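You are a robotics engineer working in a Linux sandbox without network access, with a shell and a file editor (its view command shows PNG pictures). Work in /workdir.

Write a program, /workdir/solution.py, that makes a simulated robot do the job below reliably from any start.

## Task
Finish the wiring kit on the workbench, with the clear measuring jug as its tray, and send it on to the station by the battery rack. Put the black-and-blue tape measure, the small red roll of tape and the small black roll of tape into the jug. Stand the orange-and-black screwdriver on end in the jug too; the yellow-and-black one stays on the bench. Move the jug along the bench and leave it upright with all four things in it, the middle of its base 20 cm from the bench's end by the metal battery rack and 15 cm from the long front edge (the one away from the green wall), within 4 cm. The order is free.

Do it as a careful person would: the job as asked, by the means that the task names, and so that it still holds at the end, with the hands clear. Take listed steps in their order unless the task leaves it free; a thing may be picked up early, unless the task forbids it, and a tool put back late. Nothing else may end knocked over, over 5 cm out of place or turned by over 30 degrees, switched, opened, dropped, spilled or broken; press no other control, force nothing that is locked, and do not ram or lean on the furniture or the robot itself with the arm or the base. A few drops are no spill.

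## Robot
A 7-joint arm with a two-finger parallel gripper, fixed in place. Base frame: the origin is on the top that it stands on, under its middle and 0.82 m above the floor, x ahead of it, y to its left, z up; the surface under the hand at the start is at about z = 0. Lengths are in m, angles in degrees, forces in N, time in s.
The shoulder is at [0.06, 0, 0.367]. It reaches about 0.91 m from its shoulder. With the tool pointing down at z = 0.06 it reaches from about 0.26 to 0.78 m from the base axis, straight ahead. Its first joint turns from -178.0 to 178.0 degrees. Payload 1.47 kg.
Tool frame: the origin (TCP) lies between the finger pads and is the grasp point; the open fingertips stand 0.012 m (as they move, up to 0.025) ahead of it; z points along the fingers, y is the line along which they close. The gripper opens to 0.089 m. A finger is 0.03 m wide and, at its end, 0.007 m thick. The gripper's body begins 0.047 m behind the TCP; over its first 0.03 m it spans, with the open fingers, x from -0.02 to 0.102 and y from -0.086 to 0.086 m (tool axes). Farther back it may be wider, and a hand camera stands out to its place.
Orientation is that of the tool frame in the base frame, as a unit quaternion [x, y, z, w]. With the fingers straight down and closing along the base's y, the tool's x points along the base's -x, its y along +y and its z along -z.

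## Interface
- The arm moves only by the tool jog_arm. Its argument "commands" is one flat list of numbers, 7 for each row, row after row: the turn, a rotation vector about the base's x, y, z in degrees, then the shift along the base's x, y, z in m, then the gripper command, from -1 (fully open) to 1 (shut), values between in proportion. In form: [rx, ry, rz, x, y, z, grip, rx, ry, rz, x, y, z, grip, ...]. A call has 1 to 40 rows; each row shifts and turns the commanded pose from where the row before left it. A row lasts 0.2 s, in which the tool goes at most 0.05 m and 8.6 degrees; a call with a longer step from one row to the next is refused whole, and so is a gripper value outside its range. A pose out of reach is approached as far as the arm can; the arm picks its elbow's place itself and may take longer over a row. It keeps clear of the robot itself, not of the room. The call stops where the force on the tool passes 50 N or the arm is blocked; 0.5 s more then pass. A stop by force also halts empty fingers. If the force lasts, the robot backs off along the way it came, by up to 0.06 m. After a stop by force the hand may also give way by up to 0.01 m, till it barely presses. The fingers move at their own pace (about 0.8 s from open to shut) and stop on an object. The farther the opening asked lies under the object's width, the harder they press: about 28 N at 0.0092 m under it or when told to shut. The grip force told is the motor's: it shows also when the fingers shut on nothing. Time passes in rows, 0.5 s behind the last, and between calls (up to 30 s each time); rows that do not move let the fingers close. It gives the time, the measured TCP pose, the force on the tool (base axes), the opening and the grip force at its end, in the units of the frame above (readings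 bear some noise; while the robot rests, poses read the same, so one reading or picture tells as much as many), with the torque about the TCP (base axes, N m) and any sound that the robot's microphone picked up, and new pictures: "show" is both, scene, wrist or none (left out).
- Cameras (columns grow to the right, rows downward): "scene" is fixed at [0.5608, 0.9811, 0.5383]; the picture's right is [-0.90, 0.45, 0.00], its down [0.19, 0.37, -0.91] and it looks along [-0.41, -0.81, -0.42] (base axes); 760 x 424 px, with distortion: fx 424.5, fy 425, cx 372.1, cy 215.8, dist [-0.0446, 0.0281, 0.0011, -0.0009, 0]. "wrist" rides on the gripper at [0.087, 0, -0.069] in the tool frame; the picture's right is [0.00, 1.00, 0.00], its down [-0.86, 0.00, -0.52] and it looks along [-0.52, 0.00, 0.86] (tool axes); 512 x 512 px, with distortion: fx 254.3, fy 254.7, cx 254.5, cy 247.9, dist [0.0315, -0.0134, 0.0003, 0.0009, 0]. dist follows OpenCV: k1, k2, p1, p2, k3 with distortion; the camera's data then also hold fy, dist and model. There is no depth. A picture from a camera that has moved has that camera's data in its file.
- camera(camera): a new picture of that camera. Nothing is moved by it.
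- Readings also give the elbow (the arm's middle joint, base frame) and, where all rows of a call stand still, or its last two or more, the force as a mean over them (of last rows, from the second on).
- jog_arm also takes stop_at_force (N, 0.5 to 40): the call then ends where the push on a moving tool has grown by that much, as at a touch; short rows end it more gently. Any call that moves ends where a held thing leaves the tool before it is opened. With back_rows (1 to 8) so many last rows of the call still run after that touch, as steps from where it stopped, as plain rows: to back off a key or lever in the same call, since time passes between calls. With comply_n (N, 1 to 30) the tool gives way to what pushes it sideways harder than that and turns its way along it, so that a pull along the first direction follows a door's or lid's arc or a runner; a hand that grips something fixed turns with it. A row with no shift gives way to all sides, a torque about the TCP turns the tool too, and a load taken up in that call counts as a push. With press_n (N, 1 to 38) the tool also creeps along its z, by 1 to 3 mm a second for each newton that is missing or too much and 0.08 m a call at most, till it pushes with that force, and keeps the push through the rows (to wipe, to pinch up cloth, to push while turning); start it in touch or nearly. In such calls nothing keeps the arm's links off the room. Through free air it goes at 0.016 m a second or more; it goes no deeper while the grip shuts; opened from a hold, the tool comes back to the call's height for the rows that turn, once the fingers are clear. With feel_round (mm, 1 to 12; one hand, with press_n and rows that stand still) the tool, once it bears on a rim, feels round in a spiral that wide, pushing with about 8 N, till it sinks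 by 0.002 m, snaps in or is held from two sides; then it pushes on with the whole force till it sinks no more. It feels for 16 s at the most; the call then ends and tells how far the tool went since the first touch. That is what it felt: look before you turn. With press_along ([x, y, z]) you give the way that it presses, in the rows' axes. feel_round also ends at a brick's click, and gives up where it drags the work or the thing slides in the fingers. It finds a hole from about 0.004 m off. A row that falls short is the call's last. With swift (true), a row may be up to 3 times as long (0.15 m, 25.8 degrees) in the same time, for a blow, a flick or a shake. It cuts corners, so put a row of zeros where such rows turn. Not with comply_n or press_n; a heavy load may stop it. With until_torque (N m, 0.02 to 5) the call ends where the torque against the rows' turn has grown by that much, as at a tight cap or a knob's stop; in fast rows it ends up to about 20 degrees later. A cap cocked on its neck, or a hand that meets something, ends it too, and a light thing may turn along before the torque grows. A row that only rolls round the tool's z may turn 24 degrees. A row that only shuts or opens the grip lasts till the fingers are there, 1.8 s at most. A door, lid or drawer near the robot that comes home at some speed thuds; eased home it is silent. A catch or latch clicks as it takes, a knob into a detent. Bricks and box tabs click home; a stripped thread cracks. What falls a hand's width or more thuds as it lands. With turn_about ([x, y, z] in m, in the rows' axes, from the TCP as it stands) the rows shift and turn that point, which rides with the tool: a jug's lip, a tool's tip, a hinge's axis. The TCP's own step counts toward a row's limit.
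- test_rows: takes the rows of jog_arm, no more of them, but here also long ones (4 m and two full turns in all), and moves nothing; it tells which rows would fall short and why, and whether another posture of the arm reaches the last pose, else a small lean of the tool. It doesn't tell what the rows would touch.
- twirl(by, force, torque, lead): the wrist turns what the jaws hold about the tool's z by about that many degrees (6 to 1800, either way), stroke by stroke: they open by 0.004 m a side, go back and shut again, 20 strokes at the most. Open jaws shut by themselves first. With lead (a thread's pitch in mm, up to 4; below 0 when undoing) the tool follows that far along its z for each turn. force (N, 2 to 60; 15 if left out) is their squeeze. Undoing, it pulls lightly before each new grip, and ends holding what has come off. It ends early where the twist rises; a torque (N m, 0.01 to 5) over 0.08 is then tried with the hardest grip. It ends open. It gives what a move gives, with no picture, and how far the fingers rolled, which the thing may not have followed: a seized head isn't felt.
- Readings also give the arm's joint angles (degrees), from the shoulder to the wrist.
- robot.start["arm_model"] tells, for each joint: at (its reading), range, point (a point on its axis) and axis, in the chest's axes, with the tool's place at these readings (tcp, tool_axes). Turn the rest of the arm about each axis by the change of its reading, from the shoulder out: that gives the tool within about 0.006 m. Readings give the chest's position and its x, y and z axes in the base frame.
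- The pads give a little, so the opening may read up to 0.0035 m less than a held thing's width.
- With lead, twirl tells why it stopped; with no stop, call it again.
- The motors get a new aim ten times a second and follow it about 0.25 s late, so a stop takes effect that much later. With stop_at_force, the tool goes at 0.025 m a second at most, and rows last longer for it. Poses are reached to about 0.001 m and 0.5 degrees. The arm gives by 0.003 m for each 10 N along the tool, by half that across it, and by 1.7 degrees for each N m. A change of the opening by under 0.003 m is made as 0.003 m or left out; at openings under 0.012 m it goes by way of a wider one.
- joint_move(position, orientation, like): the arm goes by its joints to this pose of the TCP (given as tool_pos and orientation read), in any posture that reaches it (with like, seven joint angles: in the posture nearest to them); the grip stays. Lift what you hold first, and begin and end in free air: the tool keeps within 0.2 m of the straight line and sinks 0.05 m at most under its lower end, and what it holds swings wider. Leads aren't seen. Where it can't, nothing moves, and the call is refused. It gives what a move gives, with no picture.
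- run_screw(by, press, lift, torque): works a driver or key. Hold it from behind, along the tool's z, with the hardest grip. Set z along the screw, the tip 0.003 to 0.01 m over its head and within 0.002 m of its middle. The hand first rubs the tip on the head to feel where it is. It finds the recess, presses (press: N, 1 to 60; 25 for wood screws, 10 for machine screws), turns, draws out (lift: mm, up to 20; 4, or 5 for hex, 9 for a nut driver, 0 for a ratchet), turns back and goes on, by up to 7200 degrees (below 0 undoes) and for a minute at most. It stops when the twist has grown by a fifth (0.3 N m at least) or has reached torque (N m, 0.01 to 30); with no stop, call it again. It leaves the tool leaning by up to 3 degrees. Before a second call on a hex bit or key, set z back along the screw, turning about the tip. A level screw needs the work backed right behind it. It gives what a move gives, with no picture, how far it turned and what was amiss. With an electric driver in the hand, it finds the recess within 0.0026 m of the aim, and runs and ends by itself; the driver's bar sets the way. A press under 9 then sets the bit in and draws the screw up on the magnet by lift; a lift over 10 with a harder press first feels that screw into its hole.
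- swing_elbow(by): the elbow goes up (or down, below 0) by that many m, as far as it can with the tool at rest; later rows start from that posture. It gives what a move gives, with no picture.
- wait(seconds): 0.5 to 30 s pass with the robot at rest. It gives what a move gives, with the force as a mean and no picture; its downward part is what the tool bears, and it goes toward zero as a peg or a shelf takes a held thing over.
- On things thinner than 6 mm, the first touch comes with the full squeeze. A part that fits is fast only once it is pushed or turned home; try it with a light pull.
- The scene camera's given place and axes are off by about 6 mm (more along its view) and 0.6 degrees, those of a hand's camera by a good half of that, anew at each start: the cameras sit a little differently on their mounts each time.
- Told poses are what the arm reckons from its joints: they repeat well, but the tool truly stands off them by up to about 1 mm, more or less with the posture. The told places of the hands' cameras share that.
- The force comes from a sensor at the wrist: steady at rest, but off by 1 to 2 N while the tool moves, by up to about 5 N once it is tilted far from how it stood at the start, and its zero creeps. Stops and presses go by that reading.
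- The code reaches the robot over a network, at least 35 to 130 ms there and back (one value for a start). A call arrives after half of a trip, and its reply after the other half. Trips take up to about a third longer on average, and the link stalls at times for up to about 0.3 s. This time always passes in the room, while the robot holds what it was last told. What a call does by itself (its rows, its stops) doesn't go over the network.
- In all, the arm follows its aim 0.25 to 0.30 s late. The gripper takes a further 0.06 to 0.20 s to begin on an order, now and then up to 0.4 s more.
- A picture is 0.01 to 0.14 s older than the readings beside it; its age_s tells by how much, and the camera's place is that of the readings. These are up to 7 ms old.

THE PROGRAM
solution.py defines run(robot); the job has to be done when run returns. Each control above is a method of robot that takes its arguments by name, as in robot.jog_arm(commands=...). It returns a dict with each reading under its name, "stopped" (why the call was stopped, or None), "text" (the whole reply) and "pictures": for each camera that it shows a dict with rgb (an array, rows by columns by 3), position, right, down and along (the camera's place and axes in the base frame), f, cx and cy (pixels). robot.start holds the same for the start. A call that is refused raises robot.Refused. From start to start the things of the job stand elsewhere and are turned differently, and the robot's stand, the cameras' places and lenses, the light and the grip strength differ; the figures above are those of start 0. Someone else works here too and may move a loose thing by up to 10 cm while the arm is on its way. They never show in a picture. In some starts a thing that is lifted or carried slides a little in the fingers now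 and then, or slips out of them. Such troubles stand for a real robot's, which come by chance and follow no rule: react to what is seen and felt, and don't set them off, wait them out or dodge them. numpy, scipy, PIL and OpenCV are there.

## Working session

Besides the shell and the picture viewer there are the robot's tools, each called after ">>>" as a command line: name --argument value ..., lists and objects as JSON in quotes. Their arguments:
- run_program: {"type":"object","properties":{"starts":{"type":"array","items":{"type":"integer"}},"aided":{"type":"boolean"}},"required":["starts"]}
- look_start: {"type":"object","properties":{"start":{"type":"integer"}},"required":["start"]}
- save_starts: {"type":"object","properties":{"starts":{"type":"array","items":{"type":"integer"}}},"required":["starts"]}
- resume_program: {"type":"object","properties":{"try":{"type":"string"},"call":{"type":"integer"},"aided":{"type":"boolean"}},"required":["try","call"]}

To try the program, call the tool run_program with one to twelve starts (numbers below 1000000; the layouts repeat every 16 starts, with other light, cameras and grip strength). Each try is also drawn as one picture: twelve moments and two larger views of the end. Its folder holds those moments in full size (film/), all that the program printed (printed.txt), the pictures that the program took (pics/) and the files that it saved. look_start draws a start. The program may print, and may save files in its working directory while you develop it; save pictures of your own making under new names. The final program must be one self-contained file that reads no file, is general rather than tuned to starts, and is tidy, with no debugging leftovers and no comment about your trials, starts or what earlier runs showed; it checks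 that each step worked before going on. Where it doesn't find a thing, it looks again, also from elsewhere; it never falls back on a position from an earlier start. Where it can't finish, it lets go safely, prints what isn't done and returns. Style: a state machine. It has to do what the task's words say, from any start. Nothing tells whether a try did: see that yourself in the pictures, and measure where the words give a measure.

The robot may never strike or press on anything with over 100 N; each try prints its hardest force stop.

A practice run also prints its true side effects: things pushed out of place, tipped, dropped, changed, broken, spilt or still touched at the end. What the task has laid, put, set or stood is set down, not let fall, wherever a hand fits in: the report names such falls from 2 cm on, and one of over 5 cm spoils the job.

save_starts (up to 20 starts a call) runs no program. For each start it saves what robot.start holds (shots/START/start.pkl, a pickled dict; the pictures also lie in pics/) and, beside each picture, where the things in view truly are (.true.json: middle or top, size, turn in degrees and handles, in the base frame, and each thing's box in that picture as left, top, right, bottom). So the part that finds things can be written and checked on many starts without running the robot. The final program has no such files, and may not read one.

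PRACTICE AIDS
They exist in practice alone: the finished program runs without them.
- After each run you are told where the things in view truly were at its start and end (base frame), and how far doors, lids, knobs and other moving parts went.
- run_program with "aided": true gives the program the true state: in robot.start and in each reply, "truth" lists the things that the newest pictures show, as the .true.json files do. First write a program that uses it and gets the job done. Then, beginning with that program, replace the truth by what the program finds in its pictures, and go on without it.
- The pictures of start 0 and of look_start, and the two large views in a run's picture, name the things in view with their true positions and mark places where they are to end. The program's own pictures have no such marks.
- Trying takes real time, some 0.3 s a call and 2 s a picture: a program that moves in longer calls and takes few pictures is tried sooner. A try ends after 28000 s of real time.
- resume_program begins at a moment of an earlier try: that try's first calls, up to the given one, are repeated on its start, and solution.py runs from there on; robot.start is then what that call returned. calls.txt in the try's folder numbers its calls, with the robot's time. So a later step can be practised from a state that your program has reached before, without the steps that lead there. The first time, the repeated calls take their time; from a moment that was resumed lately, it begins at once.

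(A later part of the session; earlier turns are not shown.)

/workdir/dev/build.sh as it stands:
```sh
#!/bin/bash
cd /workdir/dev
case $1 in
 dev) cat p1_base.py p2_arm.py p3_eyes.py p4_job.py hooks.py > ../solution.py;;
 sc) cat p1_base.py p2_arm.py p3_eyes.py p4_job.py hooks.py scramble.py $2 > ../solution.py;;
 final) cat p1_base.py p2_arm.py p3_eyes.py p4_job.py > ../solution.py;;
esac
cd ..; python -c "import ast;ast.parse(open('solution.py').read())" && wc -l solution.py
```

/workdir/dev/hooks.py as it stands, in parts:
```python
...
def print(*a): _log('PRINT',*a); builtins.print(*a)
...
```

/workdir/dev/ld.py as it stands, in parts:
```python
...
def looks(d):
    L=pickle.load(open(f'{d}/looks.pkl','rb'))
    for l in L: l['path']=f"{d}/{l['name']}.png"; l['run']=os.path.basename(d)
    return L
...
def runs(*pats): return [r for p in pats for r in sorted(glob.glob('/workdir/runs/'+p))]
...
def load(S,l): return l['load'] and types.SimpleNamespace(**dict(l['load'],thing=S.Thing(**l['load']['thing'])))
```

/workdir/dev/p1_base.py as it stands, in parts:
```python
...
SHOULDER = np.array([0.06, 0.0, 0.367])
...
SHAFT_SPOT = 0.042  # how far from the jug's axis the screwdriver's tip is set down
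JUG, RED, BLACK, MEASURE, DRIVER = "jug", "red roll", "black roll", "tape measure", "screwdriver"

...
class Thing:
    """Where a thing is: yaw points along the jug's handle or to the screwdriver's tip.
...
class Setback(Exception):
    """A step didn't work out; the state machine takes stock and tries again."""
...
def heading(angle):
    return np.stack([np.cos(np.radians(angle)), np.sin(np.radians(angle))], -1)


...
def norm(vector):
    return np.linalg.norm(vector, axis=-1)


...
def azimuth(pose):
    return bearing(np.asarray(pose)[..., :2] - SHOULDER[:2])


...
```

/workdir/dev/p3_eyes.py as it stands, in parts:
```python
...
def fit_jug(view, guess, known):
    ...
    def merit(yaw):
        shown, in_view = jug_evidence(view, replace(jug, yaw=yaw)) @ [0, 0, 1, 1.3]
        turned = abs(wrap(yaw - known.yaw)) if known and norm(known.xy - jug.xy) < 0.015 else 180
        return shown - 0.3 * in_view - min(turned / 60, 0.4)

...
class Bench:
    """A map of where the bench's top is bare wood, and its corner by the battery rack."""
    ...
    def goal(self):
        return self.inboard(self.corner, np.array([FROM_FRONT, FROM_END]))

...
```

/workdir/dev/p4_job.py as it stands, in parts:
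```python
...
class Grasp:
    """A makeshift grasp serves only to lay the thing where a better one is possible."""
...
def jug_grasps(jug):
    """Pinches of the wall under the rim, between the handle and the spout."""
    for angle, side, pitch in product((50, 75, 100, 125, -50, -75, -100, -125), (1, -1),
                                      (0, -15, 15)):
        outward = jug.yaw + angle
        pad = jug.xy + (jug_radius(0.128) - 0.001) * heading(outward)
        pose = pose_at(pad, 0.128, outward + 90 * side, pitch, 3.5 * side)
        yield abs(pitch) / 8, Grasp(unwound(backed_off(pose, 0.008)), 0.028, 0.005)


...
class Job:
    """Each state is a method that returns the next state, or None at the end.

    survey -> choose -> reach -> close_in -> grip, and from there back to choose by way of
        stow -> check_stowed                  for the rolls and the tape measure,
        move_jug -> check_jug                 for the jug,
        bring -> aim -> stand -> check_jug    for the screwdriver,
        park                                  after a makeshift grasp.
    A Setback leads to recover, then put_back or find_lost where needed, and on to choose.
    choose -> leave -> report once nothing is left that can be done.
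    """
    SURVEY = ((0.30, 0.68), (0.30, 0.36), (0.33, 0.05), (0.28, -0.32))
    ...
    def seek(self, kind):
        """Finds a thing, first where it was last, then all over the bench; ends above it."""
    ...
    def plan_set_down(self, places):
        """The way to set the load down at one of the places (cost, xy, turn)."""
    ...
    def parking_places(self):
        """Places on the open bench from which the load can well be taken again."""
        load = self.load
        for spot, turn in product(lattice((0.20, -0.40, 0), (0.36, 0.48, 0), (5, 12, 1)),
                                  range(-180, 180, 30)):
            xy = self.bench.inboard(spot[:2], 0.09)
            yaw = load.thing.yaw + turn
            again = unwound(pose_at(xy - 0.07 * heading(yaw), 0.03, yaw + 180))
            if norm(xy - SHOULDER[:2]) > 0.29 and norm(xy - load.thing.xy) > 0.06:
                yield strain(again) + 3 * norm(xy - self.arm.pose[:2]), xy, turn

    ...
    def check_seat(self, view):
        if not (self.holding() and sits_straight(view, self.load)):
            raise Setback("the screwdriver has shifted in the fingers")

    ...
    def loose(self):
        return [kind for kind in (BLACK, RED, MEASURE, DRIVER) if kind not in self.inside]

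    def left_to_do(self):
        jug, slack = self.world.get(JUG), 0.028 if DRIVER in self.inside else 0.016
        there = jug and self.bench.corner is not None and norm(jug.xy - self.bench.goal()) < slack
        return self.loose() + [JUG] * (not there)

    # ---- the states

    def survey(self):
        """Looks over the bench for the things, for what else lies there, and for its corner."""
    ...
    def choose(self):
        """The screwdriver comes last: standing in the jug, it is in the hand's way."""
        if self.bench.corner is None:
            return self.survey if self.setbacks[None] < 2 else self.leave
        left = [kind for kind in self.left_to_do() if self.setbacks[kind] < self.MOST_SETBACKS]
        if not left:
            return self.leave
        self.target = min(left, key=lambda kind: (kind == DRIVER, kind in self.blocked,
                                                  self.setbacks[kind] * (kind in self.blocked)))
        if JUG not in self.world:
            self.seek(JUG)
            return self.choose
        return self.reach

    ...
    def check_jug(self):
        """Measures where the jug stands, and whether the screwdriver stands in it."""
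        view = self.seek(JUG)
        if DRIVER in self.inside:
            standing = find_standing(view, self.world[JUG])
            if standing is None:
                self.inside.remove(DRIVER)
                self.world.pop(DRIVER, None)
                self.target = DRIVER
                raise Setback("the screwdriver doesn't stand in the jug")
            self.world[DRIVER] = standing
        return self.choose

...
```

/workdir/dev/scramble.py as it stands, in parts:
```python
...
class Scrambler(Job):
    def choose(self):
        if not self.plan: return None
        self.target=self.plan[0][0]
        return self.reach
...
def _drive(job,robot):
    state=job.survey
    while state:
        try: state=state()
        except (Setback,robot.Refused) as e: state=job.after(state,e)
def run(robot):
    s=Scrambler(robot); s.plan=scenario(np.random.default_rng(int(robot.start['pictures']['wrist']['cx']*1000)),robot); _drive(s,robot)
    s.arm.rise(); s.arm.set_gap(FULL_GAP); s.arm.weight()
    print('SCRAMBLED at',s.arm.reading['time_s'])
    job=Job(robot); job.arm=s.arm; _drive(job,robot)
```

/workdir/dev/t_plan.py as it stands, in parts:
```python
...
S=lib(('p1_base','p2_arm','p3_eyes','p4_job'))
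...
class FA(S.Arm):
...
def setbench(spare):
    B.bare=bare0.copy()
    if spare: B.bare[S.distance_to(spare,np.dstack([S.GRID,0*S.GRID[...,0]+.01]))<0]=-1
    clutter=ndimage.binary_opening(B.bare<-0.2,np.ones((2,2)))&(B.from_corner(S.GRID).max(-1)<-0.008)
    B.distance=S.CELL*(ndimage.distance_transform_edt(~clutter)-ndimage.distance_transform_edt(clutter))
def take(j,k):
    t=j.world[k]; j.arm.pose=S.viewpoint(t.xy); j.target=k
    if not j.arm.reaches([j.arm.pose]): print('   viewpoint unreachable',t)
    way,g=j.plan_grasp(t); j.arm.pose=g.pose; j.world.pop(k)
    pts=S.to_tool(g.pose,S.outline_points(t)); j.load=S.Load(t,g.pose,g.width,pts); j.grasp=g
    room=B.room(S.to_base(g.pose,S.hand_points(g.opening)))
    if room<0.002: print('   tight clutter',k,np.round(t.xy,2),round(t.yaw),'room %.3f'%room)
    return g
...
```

```bash
cd /workdir; python - <<'E'
import pickle,numpy as np
O=pickle.load(open('/tmp/ya.pkl','rb'))+pickle.load(open('/tmp/yb.pkl','rb')); D=np.arange(-180,180,3)
for neg,rim,sp,iv_ in ((0,0,1.3,.3),(0.6,0,1.3,.3),(1,0,1.3,.3),(0,2,1.3,.3),(0,4,0.5,.3),(0.6,3,1,.3),(0.6,4,1,.3),(0.6,5,.5,.3),(0.6,3,1,.2)):
    res={}
    for o in O:
        sh,iv=o['E'][:,0],o['E'][:,1]
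        m=np.maximum(sh[:,2],-neg*sh[:,2]*1.0 if neg else -9)+sp*sh[:,3]+rim*sh[:,0]-iv_*(iv[:,2]+sp*iv[:,3])
        e=abs(D[np.argmax(m)])
        key=('hi' if o['z']>.3 else 'lo',bool(o['shows']),bool(o['d']<0.15)); res.setdefault(key,[]).append(e>20)
    print(neg,rim,sp,iv_,{k:'%d/%d'%(sum(v),len(v)) for k,v in sorted(res.items()) if k[1]})
E
```

```text
0 0 1.3 0.3 {('hi', True, False): '11/28', ('hi', True, True): '4/285', ('lo', True, False): '1/2', ('lo', True, True): '7/158'}
0.6 0 1.3 0.3 {('hi', True, False): '11/28', ('hi', True, True): '1/285', ('lo', True, False): '1/2', ('lo', True, True): '7/158'}
1 0 1.3 0.3 {('hi', True, False): '12/28', ('hi', True, True): '1/285', ('lo', True, False): '1/2', ('lo', True, True): '8/158'}
0 2 1.3 0.3 {('hi', True, False): '10/28', ('hi', True, True): '1/285', ('lo', True, False): '1/2', ('lo', True, True): '5/158'}
0 4 0.5 0.3 {('hi', True, False): '7/28', ('hi', True, True): '0/285', ('lo', True, False): '1/2', ('lo', True, True): '3/158'}
0.6 3 1 0.3 {('hi', True, False): '8/28', ('hi', True, True): '0/285', ('lo', True, False): '1/2', ('lo', True, True): '3/158'}
0.6 4 1 0.3 {('hi', True, False): '8/28', ('hi', True, True): '0/285', ('lo', True, False): '1/2', ('lo', True, True): '2/158'}
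0.6 5 0.5 0.3 {('hi', True, False): '6/28', ('hi', True, True): '0/285', ('lo', True, False): '1/2', ('lo', True, True): '2/158'}
0.6 3 1 0.2 {('hi', True, False): '7/28', ('hi', True, True): '0/285', ('lo', True, False): '1/2', ('lo', True, True): '2/158'}
```

```bash
cd /workdir; python - <<'E'
import pickle,numpy as np
O=pickle.load(open('/tmp/ya.pkl','rb'))+pickle.load(open('/tmp/yb.pkl','rb')); D=np.arange(-180,180,3)
for w in ([4,0,1,.5],[4,0,1,.7],[4,0,1,1]):
    res={}
    for o in O:
        sh,iv=(o['E']@w).T; e=abs(D[np.argmax(sh-.3*iv)])
        key=('hi' if o['z']>.3 else 'lo',bool(o['shows']),bool(o['d']<0.15)); res.setdefault(key,[]).append(e>20)
    print(w,{k:'%d/%d'%(sum(v),len(v)) for k,v in sorted(res.items()) if k[1]})
def sub(path, pairs):
    s=open(path).read()
    for a,b in pairs:
        assert s.count(a)==1,(path,a,s.count(a))
        s=s.replace(a,b)
    open(path,'w').write(s)
sub('dev/p3_eyes.py',[("@ [0, 0, 1, 1.3]","@ [4, 0, 1, 0.7]")])
sub('dev/p4_job.py',[
('''    for angle, side, pitch in product((50, 75, 100, 125, -50, -75, -100, -125), (1, -1),
                                      (0, -15, 15)):
        outward = jug.yaw + angle
''','''    for angle, half, side, pitch in product((35, 50, 75, 100, 125), (1, -1), (1, -1),
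                                            (0, -15, 15, -28, 28)):
        outward = jug.yaw + half * angle
'''),
('''        yield abs(pitch) / 8, Grasp(''','''        yield abs(pitch) / 8 + (angle < 50), Grasp('''),
('''        view = self.seek(JUG)
        self.check_seat(view)
''','''        view = self.seek(JUG)
        if JUG in self.worth_trying():
            raise Setback("the jug has to be put at its place before the screwdriver goes in")
        self.check_seat(view)
'''),
('''        return self.loose() + [JUG] * (not there)
''','''        return self.loose() + [JUG] * (not there)

    def worth_trying(self):
        return [kind for kind in self.left_to_do() if self.setbacks[kind] < self.MOST_SETBACKS]
'''),
('''        left = [kind for kind in self.left_to_do() if self.setbacks[kind] < self.MOST_SETBACKS]
        if not left:''','''        left = self.worth_trying()
        if not left:'''),
])
E
cat > dev/t_jug.py <<'E'
import sys; sys.argv=['',0,0]
exec(open('/workdir/dev/t_plan.py').read())
setbench(None); rng=np.random.default_rng(0)
for drv in (0,1):
    bad=[]; N=60
    for i in range(N):
        xy=B.goal()+rng.uniform(.05,.1)*S.heading(rng.uniform(0,360)); jug=S.Thing(S.JUG,xy,rng.uniform(-180,180))
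        j=S.Job.__new__(S.Job); j.arm=FA(); j.bench=B; j.world={S.JUG:jug}; j.bad_grasps=[]; j.inside=set(); j.load=None
        if drv: j.world[S.DRIVER]=S.Thing(S.DRIVER,xy+0.055*S.heading(S.azimuth(xy)+180+rng.uniform(-35,35)),flat=False)
        try:
            take(j,S.JUG); j.world.clear(); j.plan_set_down([(0,B.goal(),t) for t in range(-180,180,15)])
        except S.Blocked as e: bad.append((str(e)[16:22],np.round(xy,2).tolist(),int(jug.yaw)))
    print('driver',drv,len(bad),'/',N,bad)
E
OMP_NUM_THREADS=1 python dev/t_jug.py
```

```text
[4, 0, 1, 0.5] {('hi', True, False): '7/28', ('hi', True, True): '0/285', ('lo', True, False): '1/2', ('lo', True, True): '3/158'}
[4, 0, 1, 0.7] {('hi', True, False): '7/28', ('hi', True, True): '0/285', ('lo', True, False): '1/2', ('lo', True, True): '3/158'}
[4, 0, 1, 1] {('hi', True, False): '8/28', ('hi', True, True): '0/285', ('lo', True, False): '1/2', ('lo', True, True): '2/158'}
done
driver 0 0 / 60 []
driver 1 1 / 60 [('to tak', [0.31, 0.69], -37)]
```

```bash
cd /workdir; python - <<'E'
s=open('dev/p4_job.py').read()
a='''            if norm(xy - SHOULDER[:2]) > 0.29 and norm(xy - load.thing.xy) > 0.06:
'''
b='''            if (norm(xy - SHOULDER[:2]) > 0.29 and norm(xy - load.thing.xy) > 0.06
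                    and norm(xy - self.bench.goal()) > 0.22):
'''
assert a in s
s=s.replace(a,b).replace('"""Places on the open bench from which the load can well be taken again."""','"""Places on the open bench, off the jug\'s goal, from which the load is easily taken."""')
open('dev/p4_job.py','w').write(s)
s=open('dev/scramble.py').read()
s=s.replace("int(robot.start['pictures']['wrist']['cx']*1000)","int(robot.start['pictures']['wrist']['rgb'].sum())")
open('dev/scramble.py','w').write(s)
E
cat > dev/sc_again.py <<'E'
def run(robot):
    rng=np.random.default_rng(int(robot.start['pictures']['wrist']['rgb'].sum()))
    off=rng.uniform(.07,.1)*heading(rng.uniform(-60,200)); late=rng.random()<0.7; print('OFFSET',np.round(off,3),'late' if late else 'early')
    job=Job(robot); g0=Bench.goal; on=[True]
    def goal(self):
        if DRIVER in job.inside or (not late and job.load and job.load.thing.kind==DRIVER): on[0]=False
        return g0(self)+off*on[0]
    Bench.goal=goal
    _drive(job,robot)
E
dev/build.sh sc sc_again.py
```

```text
1521 solution.py
```

>>> run_program --starts '[49,50,51,52,53,54]' --aided true

```text
start 49: the program ran to its end; ended at 251 s after 160 calls; force stops 0; side effects: none; picture: runs/016_start49/film.png
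truly, at the start (base frame, m): tape measure middle [0.183, 0.501, 0.033], turned -169.0 degrees; measuring jug middle [0.269, 0.07, 0.073], turned -16.0 degrees; insulating tape middle [0.263, 0.321, 0.01], turned 4.0 degrees; insulating tape middle [0.27, 0.591, 0.01], turned -146.0 degrees; cross screwdriver middle [0.245, -0.314, 0.015], turned 1.0 degrees; workbench top [0.0, -0.13, 0.0], turned 90.0 degrees; red post cover middle [-0.204, 0.299, 0.188], turned 0.0 degrees; black inverter clamp middle [0.11, 0.429, 0.007], turned 90.0 degrees; wing nut of the black inverter clamp middle [0.127, 0.4, 0.008], turned to 0.0 degrees (shut 0.0, open 180.0); wing nut of the right black link clamp middle [0.048, 0.341, 0.008], turned to -0.0 degrees (shut 0.0, open 180.0); wing nut of the right red link clamp middle [0.118, 0.341, 0.008], turned to -0.0 degrees (shut 0.0, open 180.0); right black link clamp middle [0.065, 0.311, 0.007], turned -90.0 degrees; right red link clamp middle [0.135, 0.311, 0.007], turned -90.0 degrees; red inverter lead middle [-0.116, 0.413, 0.007]; red meter probe middle [-0.029, 0.239, 0.008], turned 144.0 degrees; black inverter lead middle [-0.042, 0.611, 0.006]
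truly, at the end (base frame, m): tape measure middle [0.277, 0.612, 0.075], turned 55.0 degrees; measuring jug middle [0.258, 0.609, 0.073], turned -164.0 degrees; insulating tape middle [0.273, 0.601, 0.032], turned -131.0 degrees; insulating tape middle [0.268, 0.606, 0.013], turned 70.0 degrees; cross screwdriver middle [0.247, 0.604, 0.101], turned 70.0 degrees; workbench top [0.0, -0.13, 0.0], turned 90.0 degrees; black inverter clamp middle [0.11, 0.429, 0.007], turned 90.0 degrees; wing nut of the black inverter clamp middle [0.127, 0.4, 0.008], turned to 0.0 degrees (shut 0.0, open 180.0); wing nut of the right red link clamp middle [0.118, 0.341, 0.008], turned to -0.0 degrees (shut 0.0, open 180.0); spanner middle [0.094, 0.735, 0.004], turned 155.0 degrees; right red link clamp middle [0.135, 0.311, 0.007], turned -90.0 degrees
truly, parts that move: wing nut of the black inverter clamp turns from 0 (shut) to 180 (open) degrees: 0 at the start, 0 to 0 on the way, 0 at the end; wing nut of the right black link clamp turns from 0 (shut) to 180 (open) degrees: -0 at the start, -0 to -0 on the way, -0 at the end; wing nut of the right red link clamp turns from 0 (shut) to 180 (open) degrees: -0 at the start, -0 to -0 on the way, -0 at the end; multimeter dial turns from -50 (shut) to 50 (open) degrees: 0 at the start, 0 to 0 on the way, 0 at the end; wing nut of the left red link clamp turns from 0 (shut) to 180 (open) degrees: 0 at the start, 0 to 0 on the way, 0 at the end; wing nut of the left black link clamp turns from 0 (shut) to 180 (open) degrees: 0 at the start, 0 to 0 on the way, 0 at the end; right bench drawer slides from 0 (shut) to 360 (open) mm: 0 at the start, 0 to 0 on the way, 0 at the end; middle bench drawer slides from 0 (shut) to 360 (open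) mm: 0 at the start, 0 to 0 on the way, 0 at the end
OFFSET [0.093 0.037] early
Setback: the jug has to be put at its place before the screwdriver goes in
Done: the jug stands at its place with all four things in it.

start 50: the program ran to its end; ended at 289 s after 186 calls; force stops 0; side effects: none; picture: runs/016_start50/film.png
truly, at the start (base frame, m): tape measure middle [0.275, 0.245, 0.033], turned -76.0 degrees; measuring jug middle [0.317, 0.074, 0.073], turned 92.0 degrees; insulating tape middle [0.37, 0.399, 0.01], turned 139.0 degrees; insulating tape middle [0.277, 0.511, 0.01], turned 91.0 degrees; cross screwdriver middle [0.206, -0.2, 0.015], turned 90.0 degrees; workbench top [0.0, -0.13, 0.0], turned 90.0 degrees
truly, at the end (base frame, m): tape measure middle [0.272, 0.609, 0.075], turned -105.0 degrees; measuring jug middle [0.28, 0.624, 0.073], turned 66.0 degrees; insulating tape middle [0.274, 0.61, 0.032], turned 111.0 degrees; insulating tape middle [0.274, 0.608, 0.013], turned 88.0 degrees; cross screwdriver middle [0.295, 0.583, 0.099], turned 52.0 degrees; workbench top [0.0, -0.13, 0.0], turned 90.0 degrees; black inverter clamp middle [0.11, 0.429, 0.007], turned 90.0 degrees; wing nut of the black inverter clamp middle [0.127, 0.4, 0.008], turned to 0.0 degrees (shut 0.0, open 180.0); wing nut of the right red link clamp middle [0.118, 0.341, 0.008], turned to -0.0 degrees (shut 0.0, open 180.0); right red link clamp middle [0.135, 0.311, 0.007], turned -90.0 degrees; spanner middle [0.094, 0.735, 0.004], turned 155.0 degrees
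truly, parts that move: wing nut of the black inverter clamp turns from 0 (shut) to 180 (open) degrees: 0 at the start, 0 to 0 on the way, 0 at the end; wing nut of the right red link clamp turns from 0 (shut) to 180 (open) degrees: -0 at the start, -0 to -0 on the way, -0 at the end; wing nut of the right black link clamp turns from 0 (shut) to 180 (open) degrees: -0 at the start, -0 to -0 on the way, -0 at the end; multimeter dial turns from -50 (shut) to 50 (open) degrees: 0 at the start, 0 to 0 on the way, 0 at the end; wing nut of the left red link clamp turns from 0 (shut) to 180 (open) degrees: 0 at the start, 0 to 0 on the way, 0 at the end; wing nut of the left black link clamp turns from 0 (shut) to 180 (open) degrees: 0 at the start, 0 to 0 on the way, 0 at the end; right bench drawer slides from 0 (shut) to 360 (open) mm: 0 at the start, 0 to 0 on the way, 0 at the end; middle bench drawer slides from 0 (shut) to 360 (open) mm: 0 at the start, 0 to 0 on the way, 0 at the end
OFFSET [-0.041  0.085] early
Setback: the arm was stopped: stopped in row 9: the held thing left the tool; the commanded pose is now the measured one
Setback: the red roll isn't between the fingers
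Setback: the jug has to be put at its place before the screwdriver goes in
Done: the jug stands at its place with all four things in it.

start 51: the program ran to its end; ended at 232 s after 146 calls; force stops 0; side effects: none; picture: runs/016_start51/film.png
truly, at the start (base frame, m): tape measure middle [0.337, 0.754, 0.033], turned -84.0 degrees; measuring jug middle [0.352, 0.059, 0.073], turned -179.0 degrees; insulating tape middle [0.356, 0.248, 0.01], turned -10.0 degrees; insulating tape middle [0.377, 0.59, 0.01], turned 143.0 degrees; cross screwdriver middle [0.224, -0.309, 0.015], turned 94.0 degrees; workbench top [0.0, -0.13, 0.0], turned 90.0 degrees
truly, at the end (base frame, m): tape measure middle [0.282, 0.617, 0.075], turned -123.0 degrees; measuring jug middle [0.265, 0.632, 0.073], turned 133.0 degrees; insulating tape middle [0.279, 0.618, 0.032], turned -52.0 degrees; insulating tape middle [0.282, 0.617, 0.013], turned 98.0 degrees; cross screwdriver middle [0.245, 0.621, 0.095], turned 78.0 degrees; workbench top [0.0, -0.13, 0.0], turned 90.0 degrees; black inverter clamp middle [0.11, 0.429, 0.007], turned 90.0 degrees; wing nut of the black inverter clamp middle [0.127, 0.4, 0.008], turned to 0.0 degrees (shut 0.0, open 180.0); spanner middle [0.094, 0.735, 0.004], turned 155.0 degrees; right red link clamp middle [0.135, 0.311, 0.007], turned -90.0 degrees
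truly, parts that move: wing nut of the black inverter clamp turns from 0 (shut) to 180 (open) degrees: 0 at the start, 0 to 0 on the way, 0 at the end; wing nut of the right red link clamp turns from 0 (shut) to 180 (open) degrees: -0 at the start, -0 to -0 on the way, -0 at the end; wing nut of the right black link clamp turns from 0 (shut) to 180 (open) degrees: -0 at the start, -0 to -0 on the way, -0 at the end; multimeter dial turns from -50 (shut) to 50 (open) degrees: 0 at the start, 0 to 0 on the way, 0 at the end; wing nut of the left red link clamp turns from 0 (shut) to 180 (open) degrees: 0 at the start, 0 to 0 on the way, 0 at the end; wing nut of the left black link clamp turns from 0 (shut) to 180 (open) degrees: 0 at the start, 0 to 0 on the way, 0 at the end; right bench drawer slides from 0 (shut) to 360 (open) mm: 0 at the start, 0 to 0 on the way, 0 at the end; middle bench drawer slides from 0 (shut) to 360 (open) mm: 0 at the start, 0 to 0 on the way, 0 at the end
OFFSET [ 0.072 -0.032] late
Setback: the fingers met something on the way to the red roll
Done: the jug stands at its place with all four things in it.

start 52: the program ran to its end; ended at 223 s after 453 calls; force stops 0; side effects: none; picture: runs/016_start52/film.png
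truly, at the start (base frame, m): tape measure middle [0.244, 0.36, 0.033], turned 23.0 degrees; measuring jug middle [0.255, 0.108, 0.073], turned 85.0 degrees; insulating tape middle [0.388, 0.143, 0.01], turned 43.0 degrees; insulating tape middle [0.295, 0.483, 0.01], turned 107.0 degrees; cross screwdriver middle [0.267, -0.396, 0.015], turned -10.0 degrees
truly, at the end (base frame, m): tape measure middle [0.32, 0.695, 0.075], turned -89.0 degrees; measuring jug middle [0.335, 0.683, 0.073], turned -30.0 degrees; insulating tape middle [0.32, 0.686, 0.032], turned -74.0 degrees; cross screwdriver middle [0.336, 0.655, 0.101], turned 40.0 degrees; spanner middle [0.094, 0.735, 0.004], turned 155.0 degrees; black inverter clamp middle [0.11, 0.429, 0.007], turned 90.0 degrees; wing nut of the black inverter clamp middle [0.127, 0.4, 0.008], turned to 0.0 degrees (shut 0.0, open 180.0)
truly, parts that move: wing nut of the black inverter clamp turns from 0 (shut) to 180 (open) degrees: 0 at the start, 0 to 0 on the way, 0 at the end; wing nut of the right red link clamp turns from 0 (shut) to 180 (open) degrees: -0 at the start, -0 to -0 on the way, -0 at the end; wing nut of the right black link clamp turns from 0 (shut) to 180 (open) degrees: -0 at the start, -0 to -0 on the way, -0 at the end; multimeter dial turns from -50 (shut) to 50 (open) degrees: 0 at the start, 0 to 0 on the way, 0 at the end; wing nut of the left red link clamp turns from 0 (shut) to 180 (open) degrees: 0 at the start, 0 to 0 on the way, 0 at the end; wing nut of the left black link clamp turns from 0 (shut) to 180 (open) degrees: 0 at the start, 0 to 0 on the way, 0 at the end; right bench drawer slides from 0 (shut) to 360 (open) mm: 0 at the start, 0 to 0 on the way, 0 at the end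; middle bench drawer slides from 0 (shut) to 360 (open) mm: 0 at the start, 0 to 0 on the way, 0 at the end
OFFSET [0.052 0.079] late
Setback: there is no way to take the jug
Setback: there is no way to take the jug
Setback: there is no way to take the jug
Setback: there is no way to take the jug
Setback: there is no way to take the jug
Setback: there is no way to take the jug
Setback: there is no way to take the jug
Setback: there is no way to take the jug
Not done: the jug isn't at its place.

start 53: the program ran to its end; ended at 267 s after 167 calls; force stops 0; side effects: none; picture: runs/016_start53/film.png
truly, at the start (base frame, m): tape measure middle [0.327, 0.336, 0.033], turned 139.0 degrees; measuring jug middle [0.354, 0.035, 0.073], turned -90.0 degrees; insulating tape middle [0.401, 0.216, 0.01], turned -87.0 degrees; insulating tape middle [0.255, 0.542, 0.01], turned -14.0 degrees; cross screwdriver middle [0.325, -0.377, 0.015], turned 178.0 degrees; wing nut of the black inverter clamp middle [0.127, 0.399, 0.008], turned to 0.0 degrees (shut 0.0, open 180.0); black inverter clamp middle [0.11, 0.429, 0.007], turned 90.0 degrees; wing nut of the right red link clamp middle [0.118, 0.341, 0.008], turned to -0.0 degrees (shut 0.0, open 180.0); right red link clamp middle [0.135, 0.311, 0.007], turned -90.0 degrees
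truly, at the end (base frame, m): tape measure middle [0.274, 0.613, 0.075], turned 82.0 degrees; measuring jug middle [0.259, 0.606, 0.073], turned -147.0 degrees; insulating tape middle [0.276, 0.609, 0.032], turned -143.0 degrees; insulating tape middle [0.273, 0.609, 0.013], turned -73.0 degrees; cross screwdriver middle [0.246, 0.606, 0.097], turned 77.0 degrees; black inverter clamp middle [0.11, 0.429, 0.007], turned 90.0 degrees; wing nut of the black inverter clamp middle [0.127, 0.399, 0.008], turned to 0.0 degrees (shut 0.0, open 180.0); wing nut of the right red link clamp middle [0.118, 0.341, 0.008], turned to -0.0 degrees (shut 0.0, open 180.0); spanner middle [0.094, 0.735, 0.004], turned 155.0 degrees; right red link clamp middle [0.135, 0.311, 0.007], turned -90.0 degrees
truly, parts that move: wing nut of the black inverter clamp turns from 0 (shut) to 180 (open) degrees: 0 at the start, 0 to 0 on the way, 0 at the end; wing nut of the right red link clamp turns from 0 (shut) to 180 (open) degrees: -0 at the start, -0 to -0 on the way, -0 at the end; wing nut of the right black link clamp turns from 0 (shut) to 180 (open) degrees: -0 at the start, -0 to -0 on the way, -0 at the end; multimeter dial turns from -50 (shut) to 50 (open) degrees: 0 at the start, 0 to 0 on the way, 0 at the end; wing nut of the left red link clamp turns from 0 (shut) to 180 (open) degrees: 0 at the start, 0 to 0 on the way, 0 at the end; wing nut of the left black link clamp turns from 0 (shut) to 180 (open) degrees: 0 at the start, 0 to 0 on the way, 0 at the end; right bench drawer slides from 0 (shut) to 360 (open) mm: 0 at the start, 0 to 0 on the way, 0 at the end; middle bench drawer slides from 0 (shut) to 360 (open) mm: 0 at the start, 0 to 0 on the way, 0 at the end
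OFFSET [0.023 0.091] early
Setback: the red roll isn't between the fingers
Setback: the jug has to be put at its place before the screwdriver goes in
Done: the jug stands at its place with all four things in it.

start 54: the program ran to its end; ended at 306 s after 192 calls; force stops 0; side effects: none; picture: runs/016_start54/film.png
truly, at the start (base frame, m): tape measure middle [0.309, 0.399, 0.033], turned -65.0 degrees; measuring jug middle [0.24, 0.102, 0.073], turned 18.0 degrees; insulating tape middle [0.286, 0.259, 0.01], turned 165.0 degrees; insulating tape middle [0.176, 0.619, 0.01], turned 78.0 degrees; cross screwdriver middle [0.201, -0.136, 0.015], turned -98.0 degrees
truly, at the end (base frame, m): tape measure middle [0.228, 0.625, 0.075], turned 68.0 degrees; measuring jug middle [0.218, 0.61, 0.073], turned -137.0 degrees; insulating tape middle [0.222, 0.619, 0.032], turned 11.0 degrees; insulating tape middle [0.22, 0.617, 0.013], turned -76.0 degrees; cross screwdriver middle [0.251, 0.596, 0.096], turned 54.0 degrees; black inverter clamp middle [0.06, 0.429, 0.007], turned 90.0 degrees; wing nut of the black inverter clamp middle [0.077, 0.399, 0.008], turned to 0.0 degrees (shut 0.0, open 180.0); spanner middle [0.044, 0.735, 0.004], turned 155.0 degrees; right red link clamp middle [0.085, 0.311, 0.007], turned -90.0 degrees
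truly, parts that move: wing nut of the right red link clamp turns from 0 (shut) to 180 (open) degrees: -0 at the start, -0 to -0 on the way, -0 at the end; wing nut of the black inverter clamp turns from 0 (shut) to 180 (open) degrees: 0 at the start, 0 to 0 on the way, 0 at the end; wing nut of the right black link clamp turns from 0 (shut) to 180 (open) degrees: -0 at the start, -0 to -0 on the way, -0 at the end; wing nut of the left red link clamp turns from 0 (shut) to 180 (open) degrees: 0 at the start, 0 to 0 on the way, 0 at the end; multimeter dial turns from -50 (shut) to 50 (open) degrees: 0 at the start, 0 to 0 on the way, 0 at the end; wing nut of the left black link clamp turns from 0 (shut) to 180 (open) degrees: 0 at the start, 0 to 0 on the way, 0 at the end; right bench drawer slides from 0 (shut) to 360 (open) mm: 0 at the start, 0 to 0 on the way, 0 at the end; middle bench drawer slides from 0 (shut) to 360 (open) mm: 0 at the start, 0 to 0 on the way, 0 at the end
OFFSET [0.005 0.089] late
Setback: the screwdriver has shifted in the fingers
Done: the jug stands at its place with all four things in it.
```

```bash
cd /workdir; python - <<'E'
import sys; sys.path.insert(0,'dev')
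from ld import *
for r in runs('011*','012*','013*','016*'):
    L=looks(r); out=[]
    for a,b in zip(L,L[1:]):
        for k in ('jug','red roll','black roll','tape measure','screwdriver','spare'):
            if k in a['known'] and k in b['known'] and not a['load'] and not b['load'] and k not in b['inside']:
                d=np.linalg.norm(np.subtract(a['known'][k]['centre'],b['known'][k]['centre']))
                if d>0.012 and not ('close_in' in a['name'] and 'recover' in b['name']) : out.append('%s %.2f %s'%(k,d,b['name'][:3]))
    print(r[-11:],out)
E
cat > dev/sc_rand.py <<'E'
def scenario(rng,robot):
    def places(rx,ry,n=25): return [((rng.uniform(*rx),rng.uniform(*ry)),rng.uniform(-180,180)) for _ in range(n)]
    plan=[(k,places((.19,.40),(.14,.74)),None) for k in rng.permutation([RED,BLACK,MEASURE]).tolist()]
    return plan+[(JUG,places((.23,.37),(.0,.14)),None),(DRIVER,places((.24,.34),(-.45,-.12),60),None)]
E
python - <<'E'
s=open('/workdir/dev/scramble.py').read()
s=s.replace("        if not self.plan: return None\n","        while self.plan and self.setbacks[self.plan[0][0]]>2: self.plan.pop(0)\n        if not self.plan: return None\n").replace("0.5*i","0.3*i")
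open('/workdir/dev/scramble.py','w').write(s)
E
dev/build.sh sc sc_rand.py
```

```text
011_start25 ['jug 0.52 L27']
011_start26 ['red roll 0.06 L14', 'jug 0.52 L33', 'screwdriver 0.04 L36']
011_start27 ['jug 0.56 L27']
012_start28 ['jug 0.54 L30', 'screwdriver 0.02 L33']
012_start29 ['jug 0.53 L26']
012_start30 ['jug 0.50 L28', 'screwdriver 0.02 L32']
012_start31 ['jug 0.54 L26']
013_start32 ['jug 0.53 L26', 'screwdriver 0.07 L30']
013_start33 ['jug 0.56 L26']
013_start34 ['black roll 0.08 L07', 'jug 0.56 L29']
013_start35 ['jug 0.57 L27']
013_start36 ['jug 0.50 L27']
013_start37 ['jug 0.58 L25']
013_start38 ['jug 0.53 L26', 'screwdriver 0.38 L30']
013_start39 ['jug 0.52 L35']
013_start40 ['jug 0.51 L26']
016_start49 ['jug 0.58 L25', 'jug 0.10 L32']
016_start50 ['black roll 0.07 L08', 'red roll 0.06 L17', 'jug 0.64 L34', 'jug 0.10 L40']
016_start51 ['red roll 0.07 L13', 'jug 0.54 L29', 'jug 0.08 L38']
016_start52 ['jug 0.58 L25']
016_start53 ['red roll 0.09 L13', 'jug 0.67 L29', 'jug 0.10 L35']
016_start54 ['jug 0.59 L26', 'screwdriver 0.27 L30', 'jug 0.08 L44']
1517 solution.py
```

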